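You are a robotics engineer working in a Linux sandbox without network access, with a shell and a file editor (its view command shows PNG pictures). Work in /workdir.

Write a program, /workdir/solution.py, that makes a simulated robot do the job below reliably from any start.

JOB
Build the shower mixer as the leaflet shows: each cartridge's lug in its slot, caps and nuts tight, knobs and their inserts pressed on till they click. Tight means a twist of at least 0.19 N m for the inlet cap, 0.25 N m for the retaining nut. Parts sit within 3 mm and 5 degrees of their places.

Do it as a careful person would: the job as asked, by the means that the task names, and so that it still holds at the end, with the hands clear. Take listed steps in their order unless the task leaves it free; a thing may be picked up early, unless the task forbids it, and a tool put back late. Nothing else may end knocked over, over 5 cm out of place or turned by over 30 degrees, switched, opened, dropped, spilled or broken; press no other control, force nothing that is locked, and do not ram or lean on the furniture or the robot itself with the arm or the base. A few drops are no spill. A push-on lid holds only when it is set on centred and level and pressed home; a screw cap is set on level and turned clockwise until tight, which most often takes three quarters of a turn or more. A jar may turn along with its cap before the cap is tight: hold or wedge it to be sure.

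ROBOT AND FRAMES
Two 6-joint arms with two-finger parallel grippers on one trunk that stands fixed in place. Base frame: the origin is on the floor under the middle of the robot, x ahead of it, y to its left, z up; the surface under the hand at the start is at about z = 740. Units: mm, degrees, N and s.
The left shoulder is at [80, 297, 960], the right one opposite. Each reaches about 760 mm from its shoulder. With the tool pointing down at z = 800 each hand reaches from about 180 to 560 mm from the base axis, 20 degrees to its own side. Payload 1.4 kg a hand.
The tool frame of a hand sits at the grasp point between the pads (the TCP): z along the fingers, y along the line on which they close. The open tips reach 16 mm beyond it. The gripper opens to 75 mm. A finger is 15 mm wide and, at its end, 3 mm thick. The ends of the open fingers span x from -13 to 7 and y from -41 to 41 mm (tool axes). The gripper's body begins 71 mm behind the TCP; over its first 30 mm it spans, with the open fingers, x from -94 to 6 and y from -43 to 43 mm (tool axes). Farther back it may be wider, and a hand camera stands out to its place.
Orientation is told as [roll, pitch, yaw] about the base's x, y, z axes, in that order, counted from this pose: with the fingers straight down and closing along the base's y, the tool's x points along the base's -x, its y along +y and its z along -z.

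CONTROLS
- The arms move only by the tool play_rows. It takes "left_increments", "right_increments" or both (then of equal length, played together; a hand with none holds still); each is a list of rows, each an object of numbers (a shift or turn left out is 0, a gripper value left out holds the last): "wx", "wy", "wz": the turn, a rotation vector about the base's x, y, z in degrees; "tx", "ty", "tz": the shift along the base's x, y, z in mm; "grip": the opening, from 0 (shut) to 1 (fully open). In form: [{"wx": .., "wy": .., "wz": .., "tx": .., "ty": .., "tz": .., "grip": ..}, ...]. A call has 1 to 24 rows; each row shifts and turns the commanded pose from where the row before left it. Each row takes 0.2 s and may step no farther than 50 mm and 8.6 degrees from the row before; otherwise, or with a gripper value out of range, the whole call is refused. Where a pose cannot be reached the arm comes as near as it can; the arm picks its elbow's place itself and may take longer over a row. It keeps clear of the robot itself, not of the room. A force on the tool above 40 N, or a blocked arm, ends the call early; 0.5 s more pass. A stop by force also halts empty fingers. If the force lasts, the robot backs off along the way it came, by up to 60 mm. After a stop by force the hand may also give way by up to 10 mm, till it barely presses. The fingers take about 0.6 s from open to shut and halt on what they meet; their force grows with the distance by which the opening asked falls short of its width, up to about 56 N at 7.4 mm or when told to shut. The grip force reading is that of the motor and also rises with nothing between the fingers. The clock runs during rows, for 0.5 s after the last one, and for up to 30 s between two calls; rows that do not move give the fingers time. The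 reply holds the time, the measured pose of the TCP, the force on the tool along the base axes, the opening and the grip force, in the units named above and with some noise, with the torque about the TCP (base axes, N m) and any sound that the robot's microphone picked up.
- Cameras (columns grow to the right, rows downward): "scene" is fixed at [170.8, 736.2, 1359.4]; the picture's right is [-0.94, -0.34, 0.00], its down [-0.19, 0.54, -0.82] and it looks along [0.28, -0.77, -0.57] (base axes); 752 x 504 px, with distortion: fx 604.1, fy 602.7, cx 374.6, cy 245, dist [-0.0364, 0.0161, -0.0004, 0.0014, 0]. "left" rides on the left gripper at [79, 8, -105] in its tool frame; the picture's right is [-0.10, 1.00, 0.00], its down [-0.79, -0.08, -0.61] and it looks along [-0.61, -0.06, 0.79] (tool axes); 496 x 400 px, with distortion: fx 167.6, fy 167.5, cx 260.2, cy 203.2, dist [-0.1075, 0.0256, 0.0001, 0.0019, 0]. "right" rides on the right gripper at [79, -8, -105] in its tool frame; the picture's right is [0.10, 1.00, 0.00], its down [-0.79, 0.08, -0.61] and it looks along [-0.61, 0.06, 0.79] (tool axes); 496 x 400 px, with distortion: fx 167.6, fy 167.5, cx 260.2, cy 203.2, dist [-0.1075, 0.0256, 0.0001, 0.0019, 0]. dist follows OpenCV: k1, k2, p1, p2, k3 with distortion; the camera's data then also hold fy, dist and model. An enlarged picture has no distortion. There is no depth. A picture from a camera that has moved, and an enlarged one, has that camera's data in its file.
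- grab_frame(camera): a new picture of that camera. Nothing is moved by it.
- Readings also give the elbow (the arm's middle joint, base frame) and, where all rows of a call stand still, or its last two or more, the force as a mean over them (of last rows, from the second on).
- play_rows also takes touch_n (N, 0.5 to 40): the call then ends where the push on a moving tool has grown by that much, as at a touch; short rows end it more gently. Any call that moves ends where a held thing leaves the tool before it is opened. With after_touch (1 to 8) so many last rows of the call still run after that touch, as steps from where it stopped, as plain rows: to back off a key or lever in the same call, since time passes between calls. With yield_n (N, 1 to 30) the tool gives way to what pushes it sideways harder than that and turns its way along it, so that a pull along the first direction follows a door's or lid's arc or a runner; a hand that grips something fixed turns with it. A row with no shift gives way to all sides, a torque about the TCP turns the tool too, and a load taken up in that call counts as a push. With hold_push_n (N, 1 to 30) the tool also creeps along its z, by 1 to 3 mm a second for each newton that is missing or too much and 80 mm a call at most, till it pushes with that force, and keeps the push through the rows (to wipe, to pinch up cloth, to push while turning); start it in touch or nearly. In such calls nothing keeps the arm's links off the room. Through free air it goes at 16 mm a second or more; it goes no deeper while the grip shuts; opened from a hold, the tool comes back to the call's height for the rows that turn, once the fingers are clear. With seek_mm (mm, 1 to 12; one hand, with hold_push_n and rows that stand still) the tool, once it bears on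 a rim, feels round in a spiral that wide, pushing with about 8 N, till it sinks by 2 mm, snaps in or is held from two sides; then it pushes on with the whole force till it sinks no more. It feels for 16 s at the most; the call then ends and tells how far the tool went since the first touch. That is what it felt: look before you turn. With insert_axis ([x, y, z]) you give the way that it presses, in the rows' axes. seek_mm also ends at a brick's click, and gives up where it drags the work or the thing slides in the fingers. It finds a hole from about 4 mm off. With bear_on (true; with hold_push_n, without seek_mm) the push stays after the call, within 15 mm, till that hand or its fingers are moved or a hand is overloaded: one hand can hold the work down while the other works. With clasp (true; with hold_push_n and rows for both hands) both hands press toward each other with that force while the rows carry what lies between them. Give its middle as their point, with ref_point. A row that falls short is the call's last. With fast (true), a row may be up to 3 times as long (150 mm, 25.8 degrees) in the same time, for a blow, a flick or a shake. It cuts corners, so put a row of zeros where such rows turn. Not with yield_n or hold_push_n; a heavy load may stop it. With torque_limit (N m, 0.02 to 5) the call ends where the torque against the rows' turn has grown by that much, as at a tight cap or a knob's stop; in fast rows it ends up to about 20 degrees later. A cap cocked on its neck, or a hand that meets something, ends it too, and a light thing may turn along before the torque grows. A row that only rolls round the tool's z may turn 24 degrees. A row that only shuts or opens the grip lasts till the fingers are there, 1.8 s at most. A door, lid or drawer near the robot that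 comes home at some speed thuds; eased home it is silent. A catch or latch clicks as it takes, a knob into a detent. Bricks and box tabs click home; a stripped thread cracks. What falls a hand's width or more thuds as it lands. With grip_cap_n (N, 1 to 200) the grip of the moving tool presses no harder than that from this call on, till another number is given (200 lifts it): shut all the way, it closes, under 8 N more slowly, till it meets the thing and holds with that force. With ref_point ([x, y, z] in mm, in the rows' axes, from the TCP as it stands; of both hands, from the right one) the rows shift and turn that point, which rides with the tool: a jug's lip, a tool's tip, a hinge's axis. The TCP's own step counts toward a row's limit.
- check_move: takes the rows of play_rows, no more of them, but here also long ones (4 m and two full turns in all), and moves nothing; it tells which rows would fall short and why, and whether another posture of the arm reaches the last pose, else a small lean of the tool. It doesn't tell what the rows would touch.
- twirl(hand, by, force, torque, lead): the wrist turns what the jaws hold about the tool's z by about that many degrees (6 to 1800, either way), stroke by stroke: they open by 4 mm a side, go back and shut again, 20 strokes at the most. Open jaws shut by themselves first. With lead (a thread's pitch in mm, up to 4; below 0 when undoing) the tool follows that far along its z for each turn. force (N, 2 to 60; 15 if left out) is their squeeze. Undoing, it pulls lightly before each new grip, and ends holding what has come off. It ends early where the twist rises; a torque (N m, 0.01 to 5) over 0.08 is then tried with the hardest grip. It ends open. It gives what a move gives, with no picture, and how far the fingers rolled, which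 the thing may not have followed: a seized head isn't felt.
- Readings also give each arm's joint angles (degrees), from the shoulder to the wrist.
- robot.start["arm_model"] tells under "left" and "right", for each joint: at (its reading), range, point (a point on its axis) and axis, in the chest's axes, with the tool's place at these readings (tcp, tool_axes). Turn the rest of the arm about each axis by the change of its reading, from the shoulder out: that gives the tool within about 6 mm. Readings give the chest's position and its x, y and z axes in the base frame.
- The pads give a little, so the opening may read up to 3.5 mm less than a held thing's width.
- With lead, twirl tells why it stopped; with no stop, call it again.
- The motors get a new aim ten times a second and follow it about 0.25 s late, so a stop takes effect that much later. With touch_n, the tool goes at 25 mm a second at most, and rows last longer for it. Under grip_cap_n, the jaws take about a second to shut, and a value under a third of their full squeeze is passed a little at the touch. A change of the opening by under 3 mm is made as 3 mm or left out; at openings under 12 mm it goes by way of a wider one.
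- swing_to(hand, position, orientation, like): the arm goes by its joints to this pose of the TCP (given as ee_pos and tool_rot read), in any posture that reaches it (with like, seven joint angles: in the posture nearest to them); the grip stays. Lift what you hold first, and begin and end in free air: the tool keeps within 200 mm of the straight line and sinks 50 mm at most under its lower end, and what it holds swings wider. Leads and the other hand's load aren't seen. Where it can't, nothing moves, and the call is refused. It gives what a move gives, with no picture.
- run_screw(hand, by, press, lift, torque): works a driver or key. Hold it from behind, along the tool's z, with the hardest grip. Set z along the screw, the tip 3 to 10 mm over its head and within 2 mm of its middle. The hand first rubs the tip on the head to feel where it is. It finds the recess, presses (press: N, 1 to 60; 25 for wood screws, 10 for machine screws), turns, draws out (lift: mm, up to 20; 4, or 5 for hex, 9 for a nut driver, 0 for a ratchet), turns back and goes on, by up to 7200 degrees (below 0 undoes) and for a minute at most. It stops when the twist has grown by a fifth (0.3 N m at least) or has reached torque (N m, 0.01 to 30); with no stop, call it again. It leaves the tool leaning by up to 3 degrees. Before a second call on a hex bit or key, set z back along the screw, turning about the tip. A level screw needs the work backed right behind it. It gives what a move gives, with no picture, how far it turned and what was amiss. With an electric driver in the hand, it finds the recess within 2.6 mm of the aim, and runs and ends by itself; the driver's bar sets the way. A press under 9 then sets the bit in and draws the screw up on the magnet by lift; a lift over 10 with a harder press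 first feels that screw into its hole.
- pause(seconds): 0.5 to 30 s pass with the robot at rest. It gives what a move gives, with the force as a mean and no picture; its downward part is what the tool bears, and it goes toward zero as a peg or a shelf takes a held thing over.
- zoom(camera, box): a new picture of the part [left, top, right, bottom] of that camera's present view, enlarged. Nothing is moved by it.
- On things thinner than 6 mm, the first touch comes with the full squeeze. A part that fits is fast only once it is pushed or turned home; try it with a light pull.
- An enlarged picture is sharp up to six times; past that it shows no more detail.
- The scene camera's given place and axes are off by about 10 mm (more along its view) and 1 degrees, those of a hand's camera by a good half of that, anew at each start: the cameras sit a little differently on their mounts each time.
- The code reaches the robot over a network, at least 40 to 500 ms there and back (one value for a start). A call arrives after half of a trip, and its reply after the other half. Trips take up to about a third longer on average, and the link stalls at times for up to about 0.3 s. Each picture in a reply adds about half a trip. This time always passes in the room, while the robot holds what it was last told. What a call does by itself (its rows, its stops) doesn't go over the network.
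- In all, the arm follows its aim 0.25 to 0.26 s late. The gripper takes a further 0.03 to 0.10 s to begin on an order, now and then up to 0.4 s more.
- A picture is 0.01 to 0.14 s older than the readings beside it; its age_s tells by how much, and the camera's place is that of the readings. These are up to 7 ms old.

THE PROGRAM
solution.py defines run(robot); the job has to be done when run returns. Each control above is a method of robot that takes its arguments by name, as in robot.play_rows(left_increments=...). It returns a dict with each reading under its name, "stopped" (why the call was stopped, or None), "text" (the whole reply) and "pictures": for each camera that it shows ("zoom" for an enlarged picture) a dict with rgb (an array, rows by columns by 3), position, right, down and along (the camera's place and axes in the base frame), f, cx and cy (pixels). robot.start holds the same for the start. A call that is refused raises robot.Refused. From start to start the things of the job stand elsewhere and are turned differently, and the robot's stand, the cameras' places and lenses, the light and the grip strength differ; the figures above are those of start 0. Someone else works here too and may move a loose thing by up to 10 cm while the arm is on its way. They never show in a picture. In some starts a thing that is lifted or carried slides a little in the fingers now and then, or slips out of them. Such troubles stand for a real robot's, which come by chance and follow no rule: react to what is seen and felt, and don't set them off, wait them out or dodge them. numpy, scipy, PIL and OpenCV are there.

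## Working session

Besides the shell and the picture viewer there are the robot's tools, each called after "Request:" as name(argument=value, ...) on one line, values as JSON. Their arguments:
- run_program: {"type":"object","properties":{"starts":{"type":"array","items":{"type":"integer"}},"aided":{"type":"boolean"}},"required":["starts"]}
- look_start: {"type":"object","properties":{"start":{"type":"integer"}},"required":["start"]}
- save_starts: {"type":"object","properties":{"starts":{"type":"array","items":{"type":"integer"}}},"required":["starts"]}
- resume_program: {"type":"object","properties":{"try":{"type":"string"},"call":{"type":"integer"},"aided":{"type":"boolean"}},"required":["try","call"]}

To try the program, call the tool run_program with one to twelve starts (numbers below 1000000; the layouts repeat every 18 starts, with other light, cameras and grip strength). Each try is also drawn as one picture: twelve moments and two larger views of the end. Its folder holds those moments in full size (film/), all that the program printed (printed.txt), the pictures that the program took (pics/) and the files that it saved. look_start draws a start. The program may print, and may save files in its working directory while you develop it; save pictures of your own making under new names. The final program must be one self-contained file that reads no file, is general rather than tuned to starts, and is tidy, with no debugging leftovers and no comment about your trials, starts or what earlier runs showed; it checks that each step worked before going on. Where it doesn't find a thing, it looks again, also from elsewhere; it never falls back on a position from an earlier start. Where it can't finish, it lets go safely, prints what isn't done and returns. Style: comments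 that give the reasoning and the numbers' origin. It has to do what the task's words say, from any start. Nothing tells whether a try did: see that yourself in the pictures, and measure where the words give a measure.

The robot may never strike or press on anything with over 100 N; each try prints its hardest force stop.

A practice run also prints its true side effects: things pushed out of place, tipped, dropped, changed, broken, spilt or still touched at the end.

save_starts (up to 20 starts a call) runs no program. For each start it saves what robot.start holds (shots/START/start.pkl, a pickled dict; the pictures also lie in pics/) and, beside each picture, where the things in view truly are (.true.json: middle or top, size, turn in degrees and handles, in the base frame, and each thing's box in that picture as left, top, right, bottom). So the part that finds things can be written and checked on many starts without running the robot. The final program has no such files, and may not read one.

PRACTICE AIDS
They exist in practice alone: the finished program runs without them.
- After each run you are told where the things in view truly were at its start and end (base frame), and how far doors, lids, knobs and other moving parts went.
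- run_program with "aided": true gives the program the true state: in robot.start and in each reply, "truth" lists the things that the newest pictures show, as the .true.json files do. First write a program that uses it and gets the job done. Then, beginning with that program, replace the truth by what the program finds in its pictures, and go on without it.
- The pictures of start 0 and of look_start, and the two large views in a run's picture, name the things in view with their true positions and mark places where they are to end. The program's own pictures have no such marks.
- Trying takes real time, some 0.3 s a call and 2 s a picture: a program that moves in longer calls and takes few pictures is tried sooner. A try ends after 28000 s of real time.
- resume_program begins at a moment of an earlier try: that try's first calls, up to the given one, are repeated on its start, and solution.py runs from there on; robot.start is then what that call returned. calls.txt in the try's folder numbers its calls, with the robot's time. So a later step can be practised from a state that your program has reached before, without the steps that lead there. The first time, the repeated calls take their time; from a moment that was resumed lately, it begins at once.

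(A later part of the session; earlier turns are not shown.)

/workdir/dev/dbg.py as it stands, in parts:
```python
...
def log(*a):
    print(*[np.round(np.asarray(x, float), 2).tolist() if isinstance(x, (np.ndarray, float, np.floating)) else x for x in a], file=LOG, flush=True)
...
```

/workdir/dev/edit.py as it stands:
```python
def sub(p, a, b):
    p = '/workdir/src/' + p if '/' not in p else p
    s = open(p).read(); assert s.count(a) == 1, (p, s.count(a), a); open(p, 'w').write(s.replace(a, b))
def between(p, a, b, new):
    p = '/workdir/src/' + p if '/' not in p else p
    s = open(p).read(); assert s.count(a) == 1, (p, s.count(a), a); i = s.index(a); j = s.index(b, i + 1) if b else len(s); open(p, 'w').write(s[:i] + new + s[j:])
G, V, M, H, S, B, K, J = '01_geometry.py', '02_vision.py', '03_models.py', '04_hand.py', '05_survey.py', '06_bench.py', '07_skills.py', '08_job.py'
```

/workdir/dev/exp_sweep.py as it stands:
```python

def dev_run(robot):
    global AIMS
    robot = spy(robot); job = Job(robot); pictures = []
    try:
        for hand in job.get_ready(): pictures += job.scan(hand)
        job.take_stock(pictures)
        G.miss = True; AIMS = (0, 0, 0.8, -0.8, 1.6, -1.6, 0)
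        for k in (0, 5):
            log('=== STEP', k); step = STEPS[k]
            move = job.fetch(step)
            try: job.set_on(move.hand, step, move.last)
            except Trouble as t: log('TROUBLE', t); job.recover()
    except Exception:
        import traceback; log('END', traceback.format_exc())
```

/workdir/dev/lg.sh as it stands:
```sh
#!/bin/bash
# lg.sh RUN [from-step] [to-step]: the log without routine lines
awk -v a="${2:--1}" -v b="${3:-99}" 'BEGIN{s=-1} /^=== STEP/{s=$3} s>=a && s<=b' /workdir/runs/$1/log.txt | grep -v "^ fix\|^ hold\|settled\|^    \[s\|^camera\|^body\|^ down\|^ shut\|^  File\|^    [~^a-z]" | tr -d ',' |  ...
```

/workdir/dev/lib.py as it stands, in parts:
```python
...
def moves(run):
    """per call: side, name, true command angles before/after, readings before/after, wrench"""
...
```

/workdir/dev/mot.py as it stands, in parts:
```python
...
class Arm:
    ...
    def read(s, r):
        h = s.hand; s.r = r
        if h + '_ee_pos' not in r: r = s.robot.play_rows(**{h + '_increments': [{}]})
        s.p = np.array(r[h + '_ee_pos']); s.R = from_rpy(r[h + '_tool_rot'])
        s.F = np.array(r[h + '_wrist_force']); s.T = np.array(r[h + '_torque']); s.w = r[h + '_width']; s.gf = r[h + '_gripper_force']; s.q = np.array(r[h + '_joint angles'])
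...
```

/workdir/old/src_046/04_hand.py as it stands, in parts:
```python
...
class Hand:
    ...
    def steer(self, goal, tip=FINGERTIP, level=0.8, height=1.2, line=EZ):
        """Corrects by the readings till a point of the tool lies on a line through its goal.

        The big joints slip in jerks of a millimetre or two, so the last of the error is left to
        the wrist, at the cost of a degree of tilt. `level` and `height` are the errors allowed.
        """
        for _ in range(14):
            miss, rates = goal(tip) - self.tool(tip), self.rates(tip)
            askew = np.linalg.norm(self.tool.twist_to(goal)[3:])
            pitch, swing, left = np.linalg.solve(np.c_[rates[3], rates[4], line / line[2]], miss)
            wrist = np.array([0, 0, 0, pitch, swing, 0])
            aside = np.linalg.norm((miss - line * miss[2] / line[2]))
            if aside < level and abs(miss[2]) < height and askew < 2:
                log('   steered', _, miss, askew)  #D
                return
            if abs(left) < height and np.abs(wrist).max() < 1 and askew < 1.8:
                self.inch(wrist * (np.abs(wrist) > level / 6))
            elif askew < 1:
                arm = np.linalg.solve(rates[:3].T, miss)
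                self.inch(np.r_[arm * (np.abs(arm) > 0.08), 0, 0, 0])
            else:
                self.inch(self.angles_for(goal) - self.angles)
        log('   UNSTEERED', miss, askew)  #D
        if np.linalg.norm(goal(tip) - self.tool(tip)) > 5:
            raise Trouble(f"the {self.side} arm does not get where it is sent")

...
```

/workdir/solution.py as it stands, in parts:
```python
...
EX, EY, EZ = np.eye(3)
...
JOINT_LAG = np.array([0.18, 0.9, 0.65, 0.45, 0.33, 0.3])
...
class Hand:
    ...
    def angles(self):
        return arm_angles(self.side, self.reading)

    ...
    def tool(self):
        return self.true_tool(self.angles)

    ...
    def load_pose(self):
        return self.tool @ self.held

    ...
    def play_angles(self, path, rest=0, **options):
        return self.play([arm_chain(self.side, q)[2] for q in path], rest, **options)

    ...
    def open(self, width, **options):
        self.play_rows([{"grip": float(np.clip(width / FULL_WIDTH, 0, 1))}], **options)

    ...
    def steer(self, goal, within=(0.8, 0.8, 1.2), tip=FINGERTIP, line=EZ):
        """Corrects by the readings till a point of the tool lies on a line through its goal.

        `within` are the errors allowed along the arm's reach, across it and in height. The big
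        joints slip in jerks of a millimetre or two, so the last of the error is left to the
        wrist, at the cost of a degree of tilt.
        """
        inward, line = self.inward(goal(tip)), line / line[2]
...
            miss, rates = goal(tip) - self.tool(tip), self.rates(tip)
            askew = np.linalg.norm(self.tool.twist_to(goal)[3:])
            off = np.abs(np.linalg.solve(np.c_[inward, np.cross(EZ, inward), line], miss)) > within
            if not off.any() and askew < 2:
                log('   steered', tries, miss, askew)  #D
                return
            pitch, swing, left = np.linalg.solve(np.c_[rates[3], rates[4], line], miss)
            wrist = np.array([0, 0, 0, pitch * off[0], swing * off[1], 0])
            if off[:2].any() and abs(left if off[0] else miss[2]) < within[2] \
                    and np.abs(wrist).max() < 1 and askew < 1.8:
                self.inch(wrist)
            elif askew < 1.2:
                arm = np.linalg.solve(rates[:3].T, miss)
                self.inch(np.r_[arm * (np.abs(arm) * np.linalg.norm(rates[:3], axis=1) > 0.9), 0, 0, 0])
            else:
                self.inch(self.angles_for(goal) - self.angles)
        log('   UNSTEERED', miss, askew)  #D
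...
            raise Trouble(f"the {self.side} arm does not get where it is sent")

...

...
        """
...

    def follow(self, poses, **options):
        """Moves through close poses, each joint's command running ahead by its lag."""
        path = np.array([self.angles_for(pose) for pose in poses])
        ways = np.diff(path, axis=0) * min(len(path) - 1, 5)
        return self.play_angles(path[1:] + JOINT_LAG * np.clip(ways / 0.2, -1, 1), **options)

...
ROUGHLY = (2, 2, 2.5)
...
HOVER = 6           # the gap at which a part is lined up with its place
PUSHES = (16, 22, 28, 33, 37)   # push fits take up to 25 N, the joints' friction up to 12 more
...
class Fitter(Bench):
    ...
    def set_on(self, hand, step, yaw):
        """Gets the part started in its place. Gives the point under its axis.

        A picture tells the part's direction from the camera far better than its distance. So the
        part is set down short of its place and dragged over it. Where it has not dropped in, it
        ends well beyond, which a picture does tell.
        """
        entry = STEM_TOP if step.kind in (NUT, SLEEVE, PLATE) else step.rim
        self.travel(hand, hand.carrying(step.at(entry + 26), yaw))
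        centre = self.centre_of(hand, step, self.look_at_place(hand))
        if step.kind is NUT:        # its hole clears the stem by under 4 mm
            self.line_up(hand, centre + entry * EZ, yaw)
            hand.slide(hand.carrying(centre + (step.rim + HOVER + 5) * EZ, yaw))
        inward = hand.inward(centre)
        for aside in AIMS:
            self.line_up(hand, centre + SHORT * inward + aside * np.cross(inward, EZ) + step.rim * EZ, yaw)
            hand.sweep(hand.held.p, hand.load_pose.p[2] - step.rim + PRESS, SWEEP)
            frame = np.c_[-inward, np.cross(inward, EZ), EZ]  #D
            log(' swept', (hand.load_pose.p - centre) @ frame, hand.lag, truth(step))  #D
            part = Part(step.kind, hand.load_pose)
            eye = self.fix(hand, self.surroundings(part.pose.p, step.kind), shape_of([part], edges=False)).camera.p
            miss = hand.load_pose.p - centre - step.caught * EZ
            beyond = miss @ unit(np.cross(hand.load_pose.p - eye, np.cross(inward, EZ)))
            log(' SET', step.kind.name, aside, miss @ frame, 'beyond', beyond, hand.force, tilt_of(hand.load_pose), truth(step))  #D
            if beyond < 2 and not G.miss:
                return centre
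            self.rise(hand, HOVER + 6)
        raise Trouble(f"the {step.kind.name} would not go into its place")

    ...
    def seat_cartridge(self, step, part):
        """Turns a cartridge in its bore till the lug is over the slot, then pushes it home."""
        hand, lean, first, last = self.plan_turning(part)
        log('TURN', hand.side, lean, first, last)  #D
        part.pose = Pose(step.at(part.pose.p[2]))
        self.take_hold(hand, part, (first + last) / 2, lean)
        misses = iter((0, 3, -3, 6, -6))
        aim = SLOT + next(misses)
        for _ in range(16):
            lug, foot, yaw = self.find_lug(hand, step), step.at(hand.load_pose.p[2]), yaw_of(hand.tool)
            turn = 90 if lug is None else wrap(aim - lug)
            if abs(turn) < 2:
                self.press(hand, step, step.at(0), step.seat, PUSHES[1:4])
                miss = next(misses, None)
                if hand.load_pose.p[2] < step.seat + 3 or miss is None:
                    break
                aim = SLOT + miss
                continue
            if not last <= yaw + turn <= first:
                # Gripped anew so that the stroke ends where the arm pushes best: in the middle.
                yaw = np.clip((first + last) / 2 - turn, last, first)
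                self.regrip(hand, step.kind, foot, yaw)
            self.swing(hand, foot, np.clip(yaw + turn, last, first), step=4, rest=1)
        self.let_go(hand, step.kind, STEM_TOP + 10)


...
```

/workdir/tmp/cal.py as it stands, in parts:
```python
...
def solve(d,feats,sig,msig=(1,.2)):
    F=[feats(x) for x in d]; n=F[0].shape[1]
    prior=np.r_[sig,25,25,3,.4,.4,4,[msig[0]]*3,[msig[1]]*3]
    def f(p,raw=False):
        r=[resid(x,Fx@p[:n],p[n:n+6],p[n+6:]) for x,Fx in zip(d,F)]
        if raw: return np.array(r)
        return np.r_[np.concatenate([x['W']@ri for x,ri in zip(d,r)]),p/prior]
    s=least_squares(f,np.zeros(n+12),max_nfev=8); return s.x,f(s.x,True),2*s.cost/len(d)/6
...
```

```bash
cd /workdir
python3 - <<'EOF'
exec(open('dev/edit.py').read())
sub(H, '''        for _ in range(16):
            miss, rates''', '''        for tries in range(20):
            within = np.array(within) * (1.1 if tries > 5 else 1)
            miss, rates''')
sub(H, "log('   steered', _, miss, askew)", "log('   steered', tries, miss, askew)")
sub(H, "if np.linalg.norm(goal(tip) - self.tool(tip)) > 5:", "if np.linalg.norm(goal(tip) - self.tool(tip)) > 8:")
between(H, "    def sweep(", "    def follow(", '''    def sweep(self, tip, down, path):
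        """Lowers a point of the tool, then drags it about with a push of a few newtons.

        The shoulder alone lowers it, so on an arc that friction cannot bend. The wrist, which is
        soft and gives way where it is held, carries it along the path: (outward, aside, down).
        """
        rates, inward = self.rates(tip), self.inward(self.tool(tip))
        start = self.angles + 0.3 * self.lag
        start[1] = self.angles[1] + JOINT_LAG[1]
        lowered = start + np.eye(6)[1] * down / -rates[1][2]
        dragged = np.tile(lowered, (len(path), 1))
        dragged[:, [1, 3, 4]] += np.linalg.solve(
            rates[[1, 3, 4]].T, np.c_[-inward, np.cross(inward, EZ), -EZ] @ np.transpose(path)).T
        self.play_angles([*np.linspace(start, lowered, int(down / 2.5) + 2), *dragged], rest=1)

''')
sub(K, "hand.load_pose.p[2] - step.rim + PRESS, SWEEP)", "hand.load_pose.p[2] - step.rim + PRESS, SWEEP)")
sub(K, "SHORT, PRESS, SWEEP = 2.5, 3, 10\n", '''SHORT, PRESS = 2.5, 5
SWEEP = [(out, 0, 0) for out in np.linspace(1.5, 9, 6)]
SWEEP += [(9 - 1.5 * k, 2.5 * np.sin(k * np.pi / 2), 0.8 * k) for k in range(1, 9)]
SWEEP += [(out, 0, 6.4) for out in (-1, 1, 3, 5)]
''')
EOF
cat src/0*.py dev/dbg.py dev/exp_sweep.py > solution.py
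```

```text
(no output)
```

Request:
run_program(starts=[2,3,5], aided=true)

```text
start 2: the program ran to its end; ended at 509 s after 324 calls; force stops 0; side effects: none; picture: runs/051_start2/film.png
truly, at the start (base frame, mm): check valve middle [383.0, -52.0, 748.0], turned 134.0 degrees; inlet filter middle [517.0, -127.0, 747.0], turned 18.0 degrees; check valve middle [350.0, 176.0, 748.0], turned 57.0 degrees; inlet filter middle [520.0, -239.0, 747.0], turned -59.0 degrees; thermostatic cartridge middle [395.0, 220.0, 780.0], turned 21.0 degrees; trim sleeve middle [476.0, 272.0, 761.0], turned 0.0 degrees; diverter cartridge middle [637.0, -74.0, 774.0], turned 73.0 degrees; trim sleeve middle [604.0, -161.0, 761.0], turned -96.0 degrees; temperature stop ring middle [384.0, 340.0, 745.0], turned -174.0 degrees; face plate middle [453.0, 51.0, 744.0], turned -87.0 degrees; inlet cap middle [637.0, 87.0, 750.0], turned -122.0 degrees; inlet cap middle [369.0, -100.0, 750.0], turned 26.0 degrees; retaining nut middle [583.0, 232.0, 746.0], turned -156.0 degrees; temperature knob middle [336.0, 259.0, 756.0], turned -166.0 degrees; knob insert middle [394.0, 279.0, 748.0], turned 153.0 degrees; retaining nut middle [355.0, -208.0, 746.0], turned -148.0 degrees
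truly, at the end (base frame, mm): check valve middle [383.0, -52.0, 748.0], turned 134.0 degrees; inlet filter middle [517.0, -127.0, 747.0], turned 18.0 degrees; check valve middle [361.0, 37.0, 748.0], turned 36.0 degrees; inlet filter middle [520.0, -239.0, 747.0], turned -59.0 degrees; thermostatic cartridge middle [395.0, 220.0, 780.0], turned 21.0 degrees; trim sleeve middle [476.0, 272.0, 761.0], turned 0.0 degrees; diverter cartridge middle [637.0, -74.0, 774.0], turned 73.0 degrees; trim sleeve middle [604.0, -161.0, 761.0], turned -96.0 degrees; temperature stop ring middle [384.0, 340.0, 745.0], turned -174.0 degrees; face plate middle [453.0, 51.0, 744.0], turned -87.0 degrees; inlet cap middle [637.0, 87.0, 750.0], turned -122.0 degrees; inlet cap middle [344.0, -119.0, 750.0], turned 24.0 degrees; retaining nut middle [583.0, 232.0, 746.0], turned -156.0 degrees; temperature knob middle [336.0, 259.0, 756.0], turned -166.0 degrees; knob insert middle [394.0, 279.0, 748.0], turned 153.0 degrees; retaining nut middle [355.0, -208.0, 746.0], turned -148.0 degrees

start 3: the program ran to its end; ended at 472 s after 287 calls; force stops 0; side effects: none; picture: runs/051_start3/film.png
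truly, at the start (base frame, mm): check valve middle [625.0, 294.0, 748.0], turned 44.0 degrees; inlet filter middle [327.0, 3.0, 747.0], turned 143.0 degrees; check valve middle [632.0, 13.0, 748.0], turned 25.0 degrees; inlet filter middle [475.0, 257.0, 747.0], turned -87.0 degrees; thermostatic cartridge middle [494.0, 44.0, 780.0], turned 130.0 degrees; trim sleeve middle [556.0, 251.0, 761.0], turned 29.0 degrees; diverter cartridge middle [677.0, -209.0, 774.0], turned -166.0 degrees; trim sleeve middle [541.0, -267.0, 761.0], turned -92.0 degrees; temperature stop ring middle [622.0, 216.0, 745.0], turned 93.0 degrees; face plate middle [412.0, 40.0, 744.0], turned -82.0 degrees; inlet cap middle [488.0, -139.0, 750.0], turned 80.0 degrees; inlet cap middle [368.0, -199.0, 750.0], turned -91.0 degrees; retaining nut middle [482.0, 201.0, 746.0], turned 120.0 degrees; temperature knob middle [414.0, 285.0, 756.0], turned 10.0 degrees; knob insert middle [358.0, 214.0, 748.0], turned -16.0 degrees; retaining nut middle [570.0, -189.0, 746.0], turned -180.0 degrees
truly, at the end (base frame, mm): check valve middle [342.0, -68.0, 748.0], turned -15.0 degrees; inlet filter middle [327.0, 3.0, 747.0], turned 143.0 degrees; inlet filter middle [475.0, 257.0, 747.0], turned -87.0 degrees; thermostatic cartridge middle [494.0, 44.0, 780.0], turned 130.0 degrees; trim sleeve middle [556.0, 251.0, 761.0], turned 29.0 degrees; diverter cartridge middle [677.0, -209.0, 774.0], turned -166.0 degrees; trim sleeve middle [541.0, -267.0, 761.0], turned -92.0 degrees; temperature stop ring middle [622.0, 216.0, 745.0], turned 93.0 degrees; face plate middle [412.0, 40.0, 744.0], turned -82.0 degrees; inlet cap middle [488.0, -139.0, 750.0], turned 80.0 degrees; inlet cap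 middle [342.0, -162.0, 750.0], turned -76.0 degrees; retaining nut middle [482.0, 201.0, 746.0], turned 120.0 degrees; temperature knob middle [414.0, 285.0, 756.0], turned 10.0 degrees; knob insert middle [358.0, 214.0, 748.0], turned -16.0 degrees; retaining nut middle [570.0, -189.0, 746.0], turned -180.0 degrees; flow knob middle [473.0, -227.0, 753.0], turned -22.0 degrees

start 5: the program ran to its end; ended at 531 s after 410 calls; force stops 0; side effects: none; picture: runs/051_start5/film.png
truly, at the start (base frame, mm): check valve middle [512.0, 193.0, 748.0], turned 2.0 degrees; inlet filter middle [416.0, -331.0, 747.0], turned 8.0 degrees; check valve middle [547.0, 122.0, 748.0], turned -6.0 degrees; inlet filter middle [331.0, -43.0, 747.0], turned 118.0 degrees; thermostatic cartridge middle [482.0, 48.0, 780.0], turned -83.0 degrees; trim sleeve middle [687.0, 232.0, 761.0], turned 107.0 degrees; diverter cartridge middle [362.0, -207.0, 774.0], turned -5.0 degrees; trim sleeve middle [524.0, -334.0, 761.0], turned 15.0 degrees; temperature stop ring middle [407.0, 207.0, 745.0], turned -89.0 degrees; face plate middle [441.0, -131.0, 744.0], turned -85.0 degrees; inlet cap middle [643.0, -52.0, 750.0], turned 114.0 degrees; inlet cap middle [638.0, -122.0, 750.0], turned -128.0 degrees; retaining nut middle [612.0, 100.0, 746.0], turned 157.0 degrees; temperature knob middle [475.0, 126.0, 756.0], turned -43.0 degrees; knob insert middle [614.0, 192.0, 748.0], turned 120.0 degrees; retaining nut middle [629.0, -267.0, 746.0], turned 112.0 degrees
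truly, at the end (base frame, mm): check valve middle [390.0, 115.0, 748.0], turned -16.0 degrees; inlet filter middle [416.0, -331.0, 747.0], turned 8.0 degrees; check valve middle [547.0, 122.0, 748.0], turned -6.0 degrees; inlet filter middle [331.0, -43.0, 747.0], turned 118.0 degrees; thermostatic cartridge middle [482.0, 48.0, 780.0], turned -83.0 degrees; trim sleeve middle [687.0, 232.0, 761.0], turned 107.0 degrees; diverter cartridge middle [362.0, -207.0, 774.0], turned -5.0 degrees; trim sleeve middle [524.0, -334.0, 761.0], turned 15.0 degrees; temperature stop ring middle [407.0, 207.0, 745.0], turned -89.0 degrees; face plate middle [441.0, -131.0, 744.0], turned -85.0 degrees; inlet cap middle [342.0, -126.0, 750.0], turned 158.0 degrees; inlet cap middle [654.0, -173.0, 750.0], turned -130.0 degrees; retaining nut middle [612.0, 100.0, 746.0], turned 157.0 degrees; temperature knob middle [475.0, 126.0, 756.0], turned -43.0 degrees; knob insert middle [614.0, 192.0, 748.0], turned 120.0 degrees; retaining nut middle [629.0, -267.0, 746.0], turned 112.0 degrees
```

```bash
cd /workdir && cat > dev/sw.sh <<'EOF'
#!/bin/bash
dev/lg.sh $1 ${2:-0} $3 | grep "SET\|UNST\|TROUB\|STEP\|PICK\|SHIFT\|swept\|TEXT\|Err" | sed 's/ SET [a-z]* [a-z]*/ SET/; s/\(swept \[[^]]*\]\) \[[^]]*\].*/\1/' | cut -c1-125 | awk '/swept/{s=$0;next} /SET/{print s, $0;next} {print}'; dev/lg.sh $1 ${2:-0} $3 | grep " steered" | awk '{printf "%s ", $2}'; echo
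EOF
chmod +x dev/sw.sh; for s in 2 3 5; do echo "--- $s"; dev/sw.sh 051_start$s; done
```

```text
--- 2
=== STEP 0
PICK check valve [-223.39 131.41 -0.0] left 30 -14.11 -11.98 0.65
 swept [-1.11 -0.24 48.31]  SET 0 [-0.35 -0.33 -4.03] beyond -3.51 [-2.3 0.6 2.3] 2.27 T [570 133 47.0]/61.0/3
 swept [-0.24 1.14 48.33]  SET 0 [-0.08 0.15 -4.01] beyond -3.39 [-2.2 0.5 2.1] 1.14 T [571 134 47.0]/61.0/2
 swept [-0.16 0.87 54.92]  SET 0.8 [0.27 0.27 2.56] beyond 2.3 [-3.2 1.2 4.1] 0.78 T [571 134 54.0]/60.0/1
 swept [0.38 0.87 54.94]  SET -0.8 [0.37 -0.41 2.66] beyond 2.42 [-3.7 0.5 3.4] 1.49 T [571 133 54.0]/60.0/2
 swept [-0.62 0.16 48.45]  SET 1.6 [-0.12 0.4 -3.82] beyond -3.26 [-3.9 0.8 3.5] 0.97 T [571 134 48.0]/61.0/2
 swept [-0.56 -0.64 54.68]  SET -1.6 [0.11 -0.64 2.55] beyond 2.18 [-2.7 1.6 4.3] 1.35 T [571 133 54.0]/61.0/2
 swept [-0.56 0.73 48.31]  SET 0 [-0.13 -0.09 -4.04] beyond -3.45 [-1.3 -0.1 1.1] 0.77 T [570 134 47.0]/61.0/2
TROUBLE the check valve would not go into its place
=== STEP 5
PICK inlet cap [-203.98 -136.62 0.0] right 30 25.56 20.2 0.47
 swept [0.25 0.14 54.06]  SET 0 [-0.01 -0.09 0.44] beyond 0.37 [-0.9 -1.4 3.2] 0.86 T [570 -54 54.0]/21.0/0
 swept [0.89 0.04 54.1]  SET 0 [0.7 -0.03 0.43] beyond 0.75 [-2.9 -1.7 3.5] 0.25 T [570 -54 54.0]/20.0/0
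 swept [0.13 0.54 53.93]  SET 0.8 [0.08 0.03 0.34] beyond 0.32 [-1.7 -2.1 3.1] 0.95 T [570 -54 54.0]/21.0/0
 swept [0.04 0.57 54.6]  SET -0.8 [0.21 0.11 0.56] beyond 0.58 [-1.9 -1.5 3.2] 0.34 T [570 -54 54.0]/21.0/0
 swept [0.56 0.43 54.64]  SET 1.6 [0.28 0.08 0.75] beyond 0.78 [-1.4 -2.3 3.1] 0.47 T [570 -54 54.0]/19.0/0
 swept [5.46 0.55 56.63]  SET -1.6 [5.59 0.14 3.03] beyond 5.64 [-0.8 -1.5 2.7] 1.75 T [575 -52 56.0]/19.0/2
 swept [0.15 0.6 54.14]  SET 0 [-0.12 -0.17 0.72] beyond 0.51 [-2.7 -2.3 2.8] 1.18 T [570 -54 54.0]/17.0/0
TROUBLE the inlet cap would not go into its place
1 3 2 6 8 2 3 2 0 4 1 2 6 3 2 2 6 4 8 2 0 3 2 2 3 3 6 2 3 1 2 6 3 0 7 1 0 6 0 3 1 16 4 0 7 2 2 
--- 3
=== STEP 0
PICK check valve [55.07 257.98 0.0] left 30 3.23 -15.82 0.87
 swept [0.17 0.18 50.97]  SET 0 [0.02 0.13 -1.98] beyond -1.68 [-1.5 0.9 3.2] 0.28 T [571 134 50.0]/25.0/0
 swept [0.01 0.2 50.91]  SET 0 [-0.14 0.17 -1.85] beyond -1.66 [-1.0 -0.7 3.3] 0.37 T [571 134 50.0]/25.0/1
 swept [-0.32 0.03 50.88]  SET 0.8 [-0.27 0.44 -1.83] beyond -1.71 [-1.0 0.7 2.1] 0.54 T [570 134 50.0]/25.0/1
 swept [-0.49 0.32 51.05]  SET -0.8 [-0.21 -0.09 -1.88] beyond -1.72 [-1.6 0.0 2.9] 0.45 T [570 134 50.0]/25.0/1
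 swept [-0.1 0.82 50.7]  SET 1.6 [-0.22 0.58 -1.88] beyond -1.73 [-2.7 0.3 3.3] 0.42 T [571 134 50.0]/25.0/1
 swept [-0.03 -0.61 50.47]  SET -1.6 [0.1 -0.01 -2.26] beyond -1.88 [-0.6 -0.2 2.9] 0.71 T [570 134 50.0]/24.0/1
 swept [1.03 -0.36 50.27]  SET 0 [1.08 -0.06 -2.46] beyond -1.56 [-0.5 0.0 3.0] 1.05 T [571 134 50.0]/24.0/1
TROUBLE the check valve would not go into its place
=== STEP 5
PICK inlet cap [-204.87 -239.83 0.0] right 30 16.34 25.06 0.37
 swept [-0.71 -0.68 54.25]  SET 0 [-0.66 -0.6 1.12] beyond 0.61 [-2.4 -1.0 4.4] 1.06 T [570 -54 54.0]/-81.0/0
 swept [-0.45 -0.2 53.43]  SET 0 [0.17 -0.45 0.81] beyond 0.77 [-2.2 -0.1 3.7] 0.69 T [570 -54 54.0]/-80.0/0
 swept [-0.4 0.08 54.32]  SET 0.8 [-0.27 -0.37 1.11] beyond 0.79 [-0.3 -1.5 4.2] 0.59 T [570 -54 54.0]/-79.0/0
 swept [-0.83 -0.44 54.2]  SET -0.8 [-0.71 -0.51 1.03] beyond 0.46 [0.1 -0.4 3.8] 1.17 T [570 -54 54.0]/-79.0/0
 swept [5.27 1.97 56.47]  SET 1.6 [5.46 2.24 2.7] beyond 5.28 [-0.5 -0.2 3.1] 1.01 T [573 -50 56.0]/-79.0/0
 swept [4.26 -1.29 56.09]  SET -1.6 [4.6 -1.14 3.15] beyond 5.2 [-2.3 -1.7 2.8] 1.25 T [574 -53 56.0]/-79.0/1
 swept [-0.73 0.07 54.31]  SET 0 [-0.5 -0.45 1.07] beyond 0.57 [-1.2 -0.5 5.5] 1.25 T [570 -54 54.0]/-78.0/0
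TROUBLE the inlet cap would not go into its place
3 4 4 3 1 1 5 1 6 0 3 1 0 2 1 6 0 2 0 1 2 5 8 3 3 0 8 2 0 4 1 5 1 4 4 0 6 5 1 1 5 5 1 2 
--- 5
=== STEP 0
PICK check valve [-58.82 255.22 -0.0] left 30 -19.23 -22.67 0.86
 swept [-0.87 -0.16 51.41]  SET 0 [-0.48 0.56 -1.49] beyond -1.51 [-1.0 0.7 3.6] 1.31 T [571 34 50.0]/-1.0/2
 swept [9.85 -1.83 56.92]  SET 0 [10.52 -0.79 4.08] beyond 8.82 [-2.8 0.6 2.6] 1.92 T [578 27 56.0]/-1.0/1
 swept [-0.64 -0.51 51.7]  SET 0.8 [-0.37 0.5 -1.13] beyond -1.15 [-1.4 1.6 4.4] 1.54 T [571 34 50.0]/-1.0/2
 swept [7.77 -2.29 57.28]  SET -0.8 [8.29 -1.06 4.35] beyond 7.93 [-0.6 1.3 4.3] 1.78 T [577 28 56.0]/-1.0/1
 swept [9.01 0.65 57.43]  SET 1.6 [9.68 2.02 4.51] beyond 8.72 [-3.1 2.1 3.2] 2.06 T [579 30 56.0]/-1.0/1
 swept [0.62 -0.53 56.2]  SET -1.6 [0.94 -0.28 3.49] beyond 3.47 [-2.6 2.2 2.9] 0.28 T [571 33 55.0]/-1.0/1
 swept [1.27 0.04 56.62]  SET 0 [1.45 0.53 3.6] beyond 3.81 [-3.1 1.8 5.6] 1.23 T [572 33 55.0]/-1.0/2
TROUBLE the check valve would not go into its place
=== STEP 5
PICK inlet cap [68.53 -61.86 0.0] right 35 0.14 19.37 1.86
PICK inlet cap [75.27 8.06 0.0] right 40 6.18 19.37 3.28
 swept [0.31 -0.11 54.24]  SET 0 [-0.16 -0.32 0.75] beyond 0.63 [-5.0 -0.5 4.7] 0.91 T [570 -154 54.0]/128.0/0
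 swept [-0.67 -0.2 54.81]  SET 0 [-0.75 -0.32 1.16] beyond 0.78 [-4.2 -0.4 4.9] 1.31 T [570 -154 54.0]/131.0/0
 swept [0.11 0.33 54.86]  SET 0.8 [-0.42 -0.29 1.01] beyond 0.77 [-4.3 -1.0 5.1] 0.66 T [570 -154 54.0]/133.0/0
 swept [-0.28 -0.56 54.42]  SET -0.8 [-0.47 -0.3 0.91] beyond 0.64 [-6.8 -1.6 5.7] 1.08 T [570 -154 54.0]/135.0/0
 swept [8.8 0.81 57.25]  SET 1.6 [9.0 0.73 3.34] beyond 6.37 [-1.2 0.2 3.2] 2.02 T [578 -150 56.0]/135.0/2
 swept [-0.27 -0.66 54.53]  SET -1.6 [-0.47 -0.36 0.98] beyond 0.72 [-4.9 -0.8 5.3] 0.56 T [570 -154 54.0]/138.0/0
 swept [0.33 -1.04 54.42]  SET 0 [-0.08 -0.43 0.8] beyond 0.7 [-3.9 -2.4 6.2] 0.69 T [570 -154 54.0]/140.0/0
TROUBLE the inlet cap would not go into its place
2 3 5 1 7 1 2 7 2 16 3 2 5 5 0 13 4 5 3 0 2 1 5 12 2 4 7 2 1 6 4 10 2 5 9 3 8 1 9 8 0 9 1 0 9 0 11 2 0 2 
```

```bash
cd /workdir; ls; wc -l src/*.py
```

```text
__pycache__
dev
old
pics
runs
shots
solution.py
src
start0
tmp
   136 src/01_geometry.py
   332 src/02_vision.py
   136 src/03_models.py
   381 src/04_hand.py
   168 src/05_survey.py
   294 src/06_bench.py
   403 src/07_skills.py
   172 src/08_job.py
  2022 total
```

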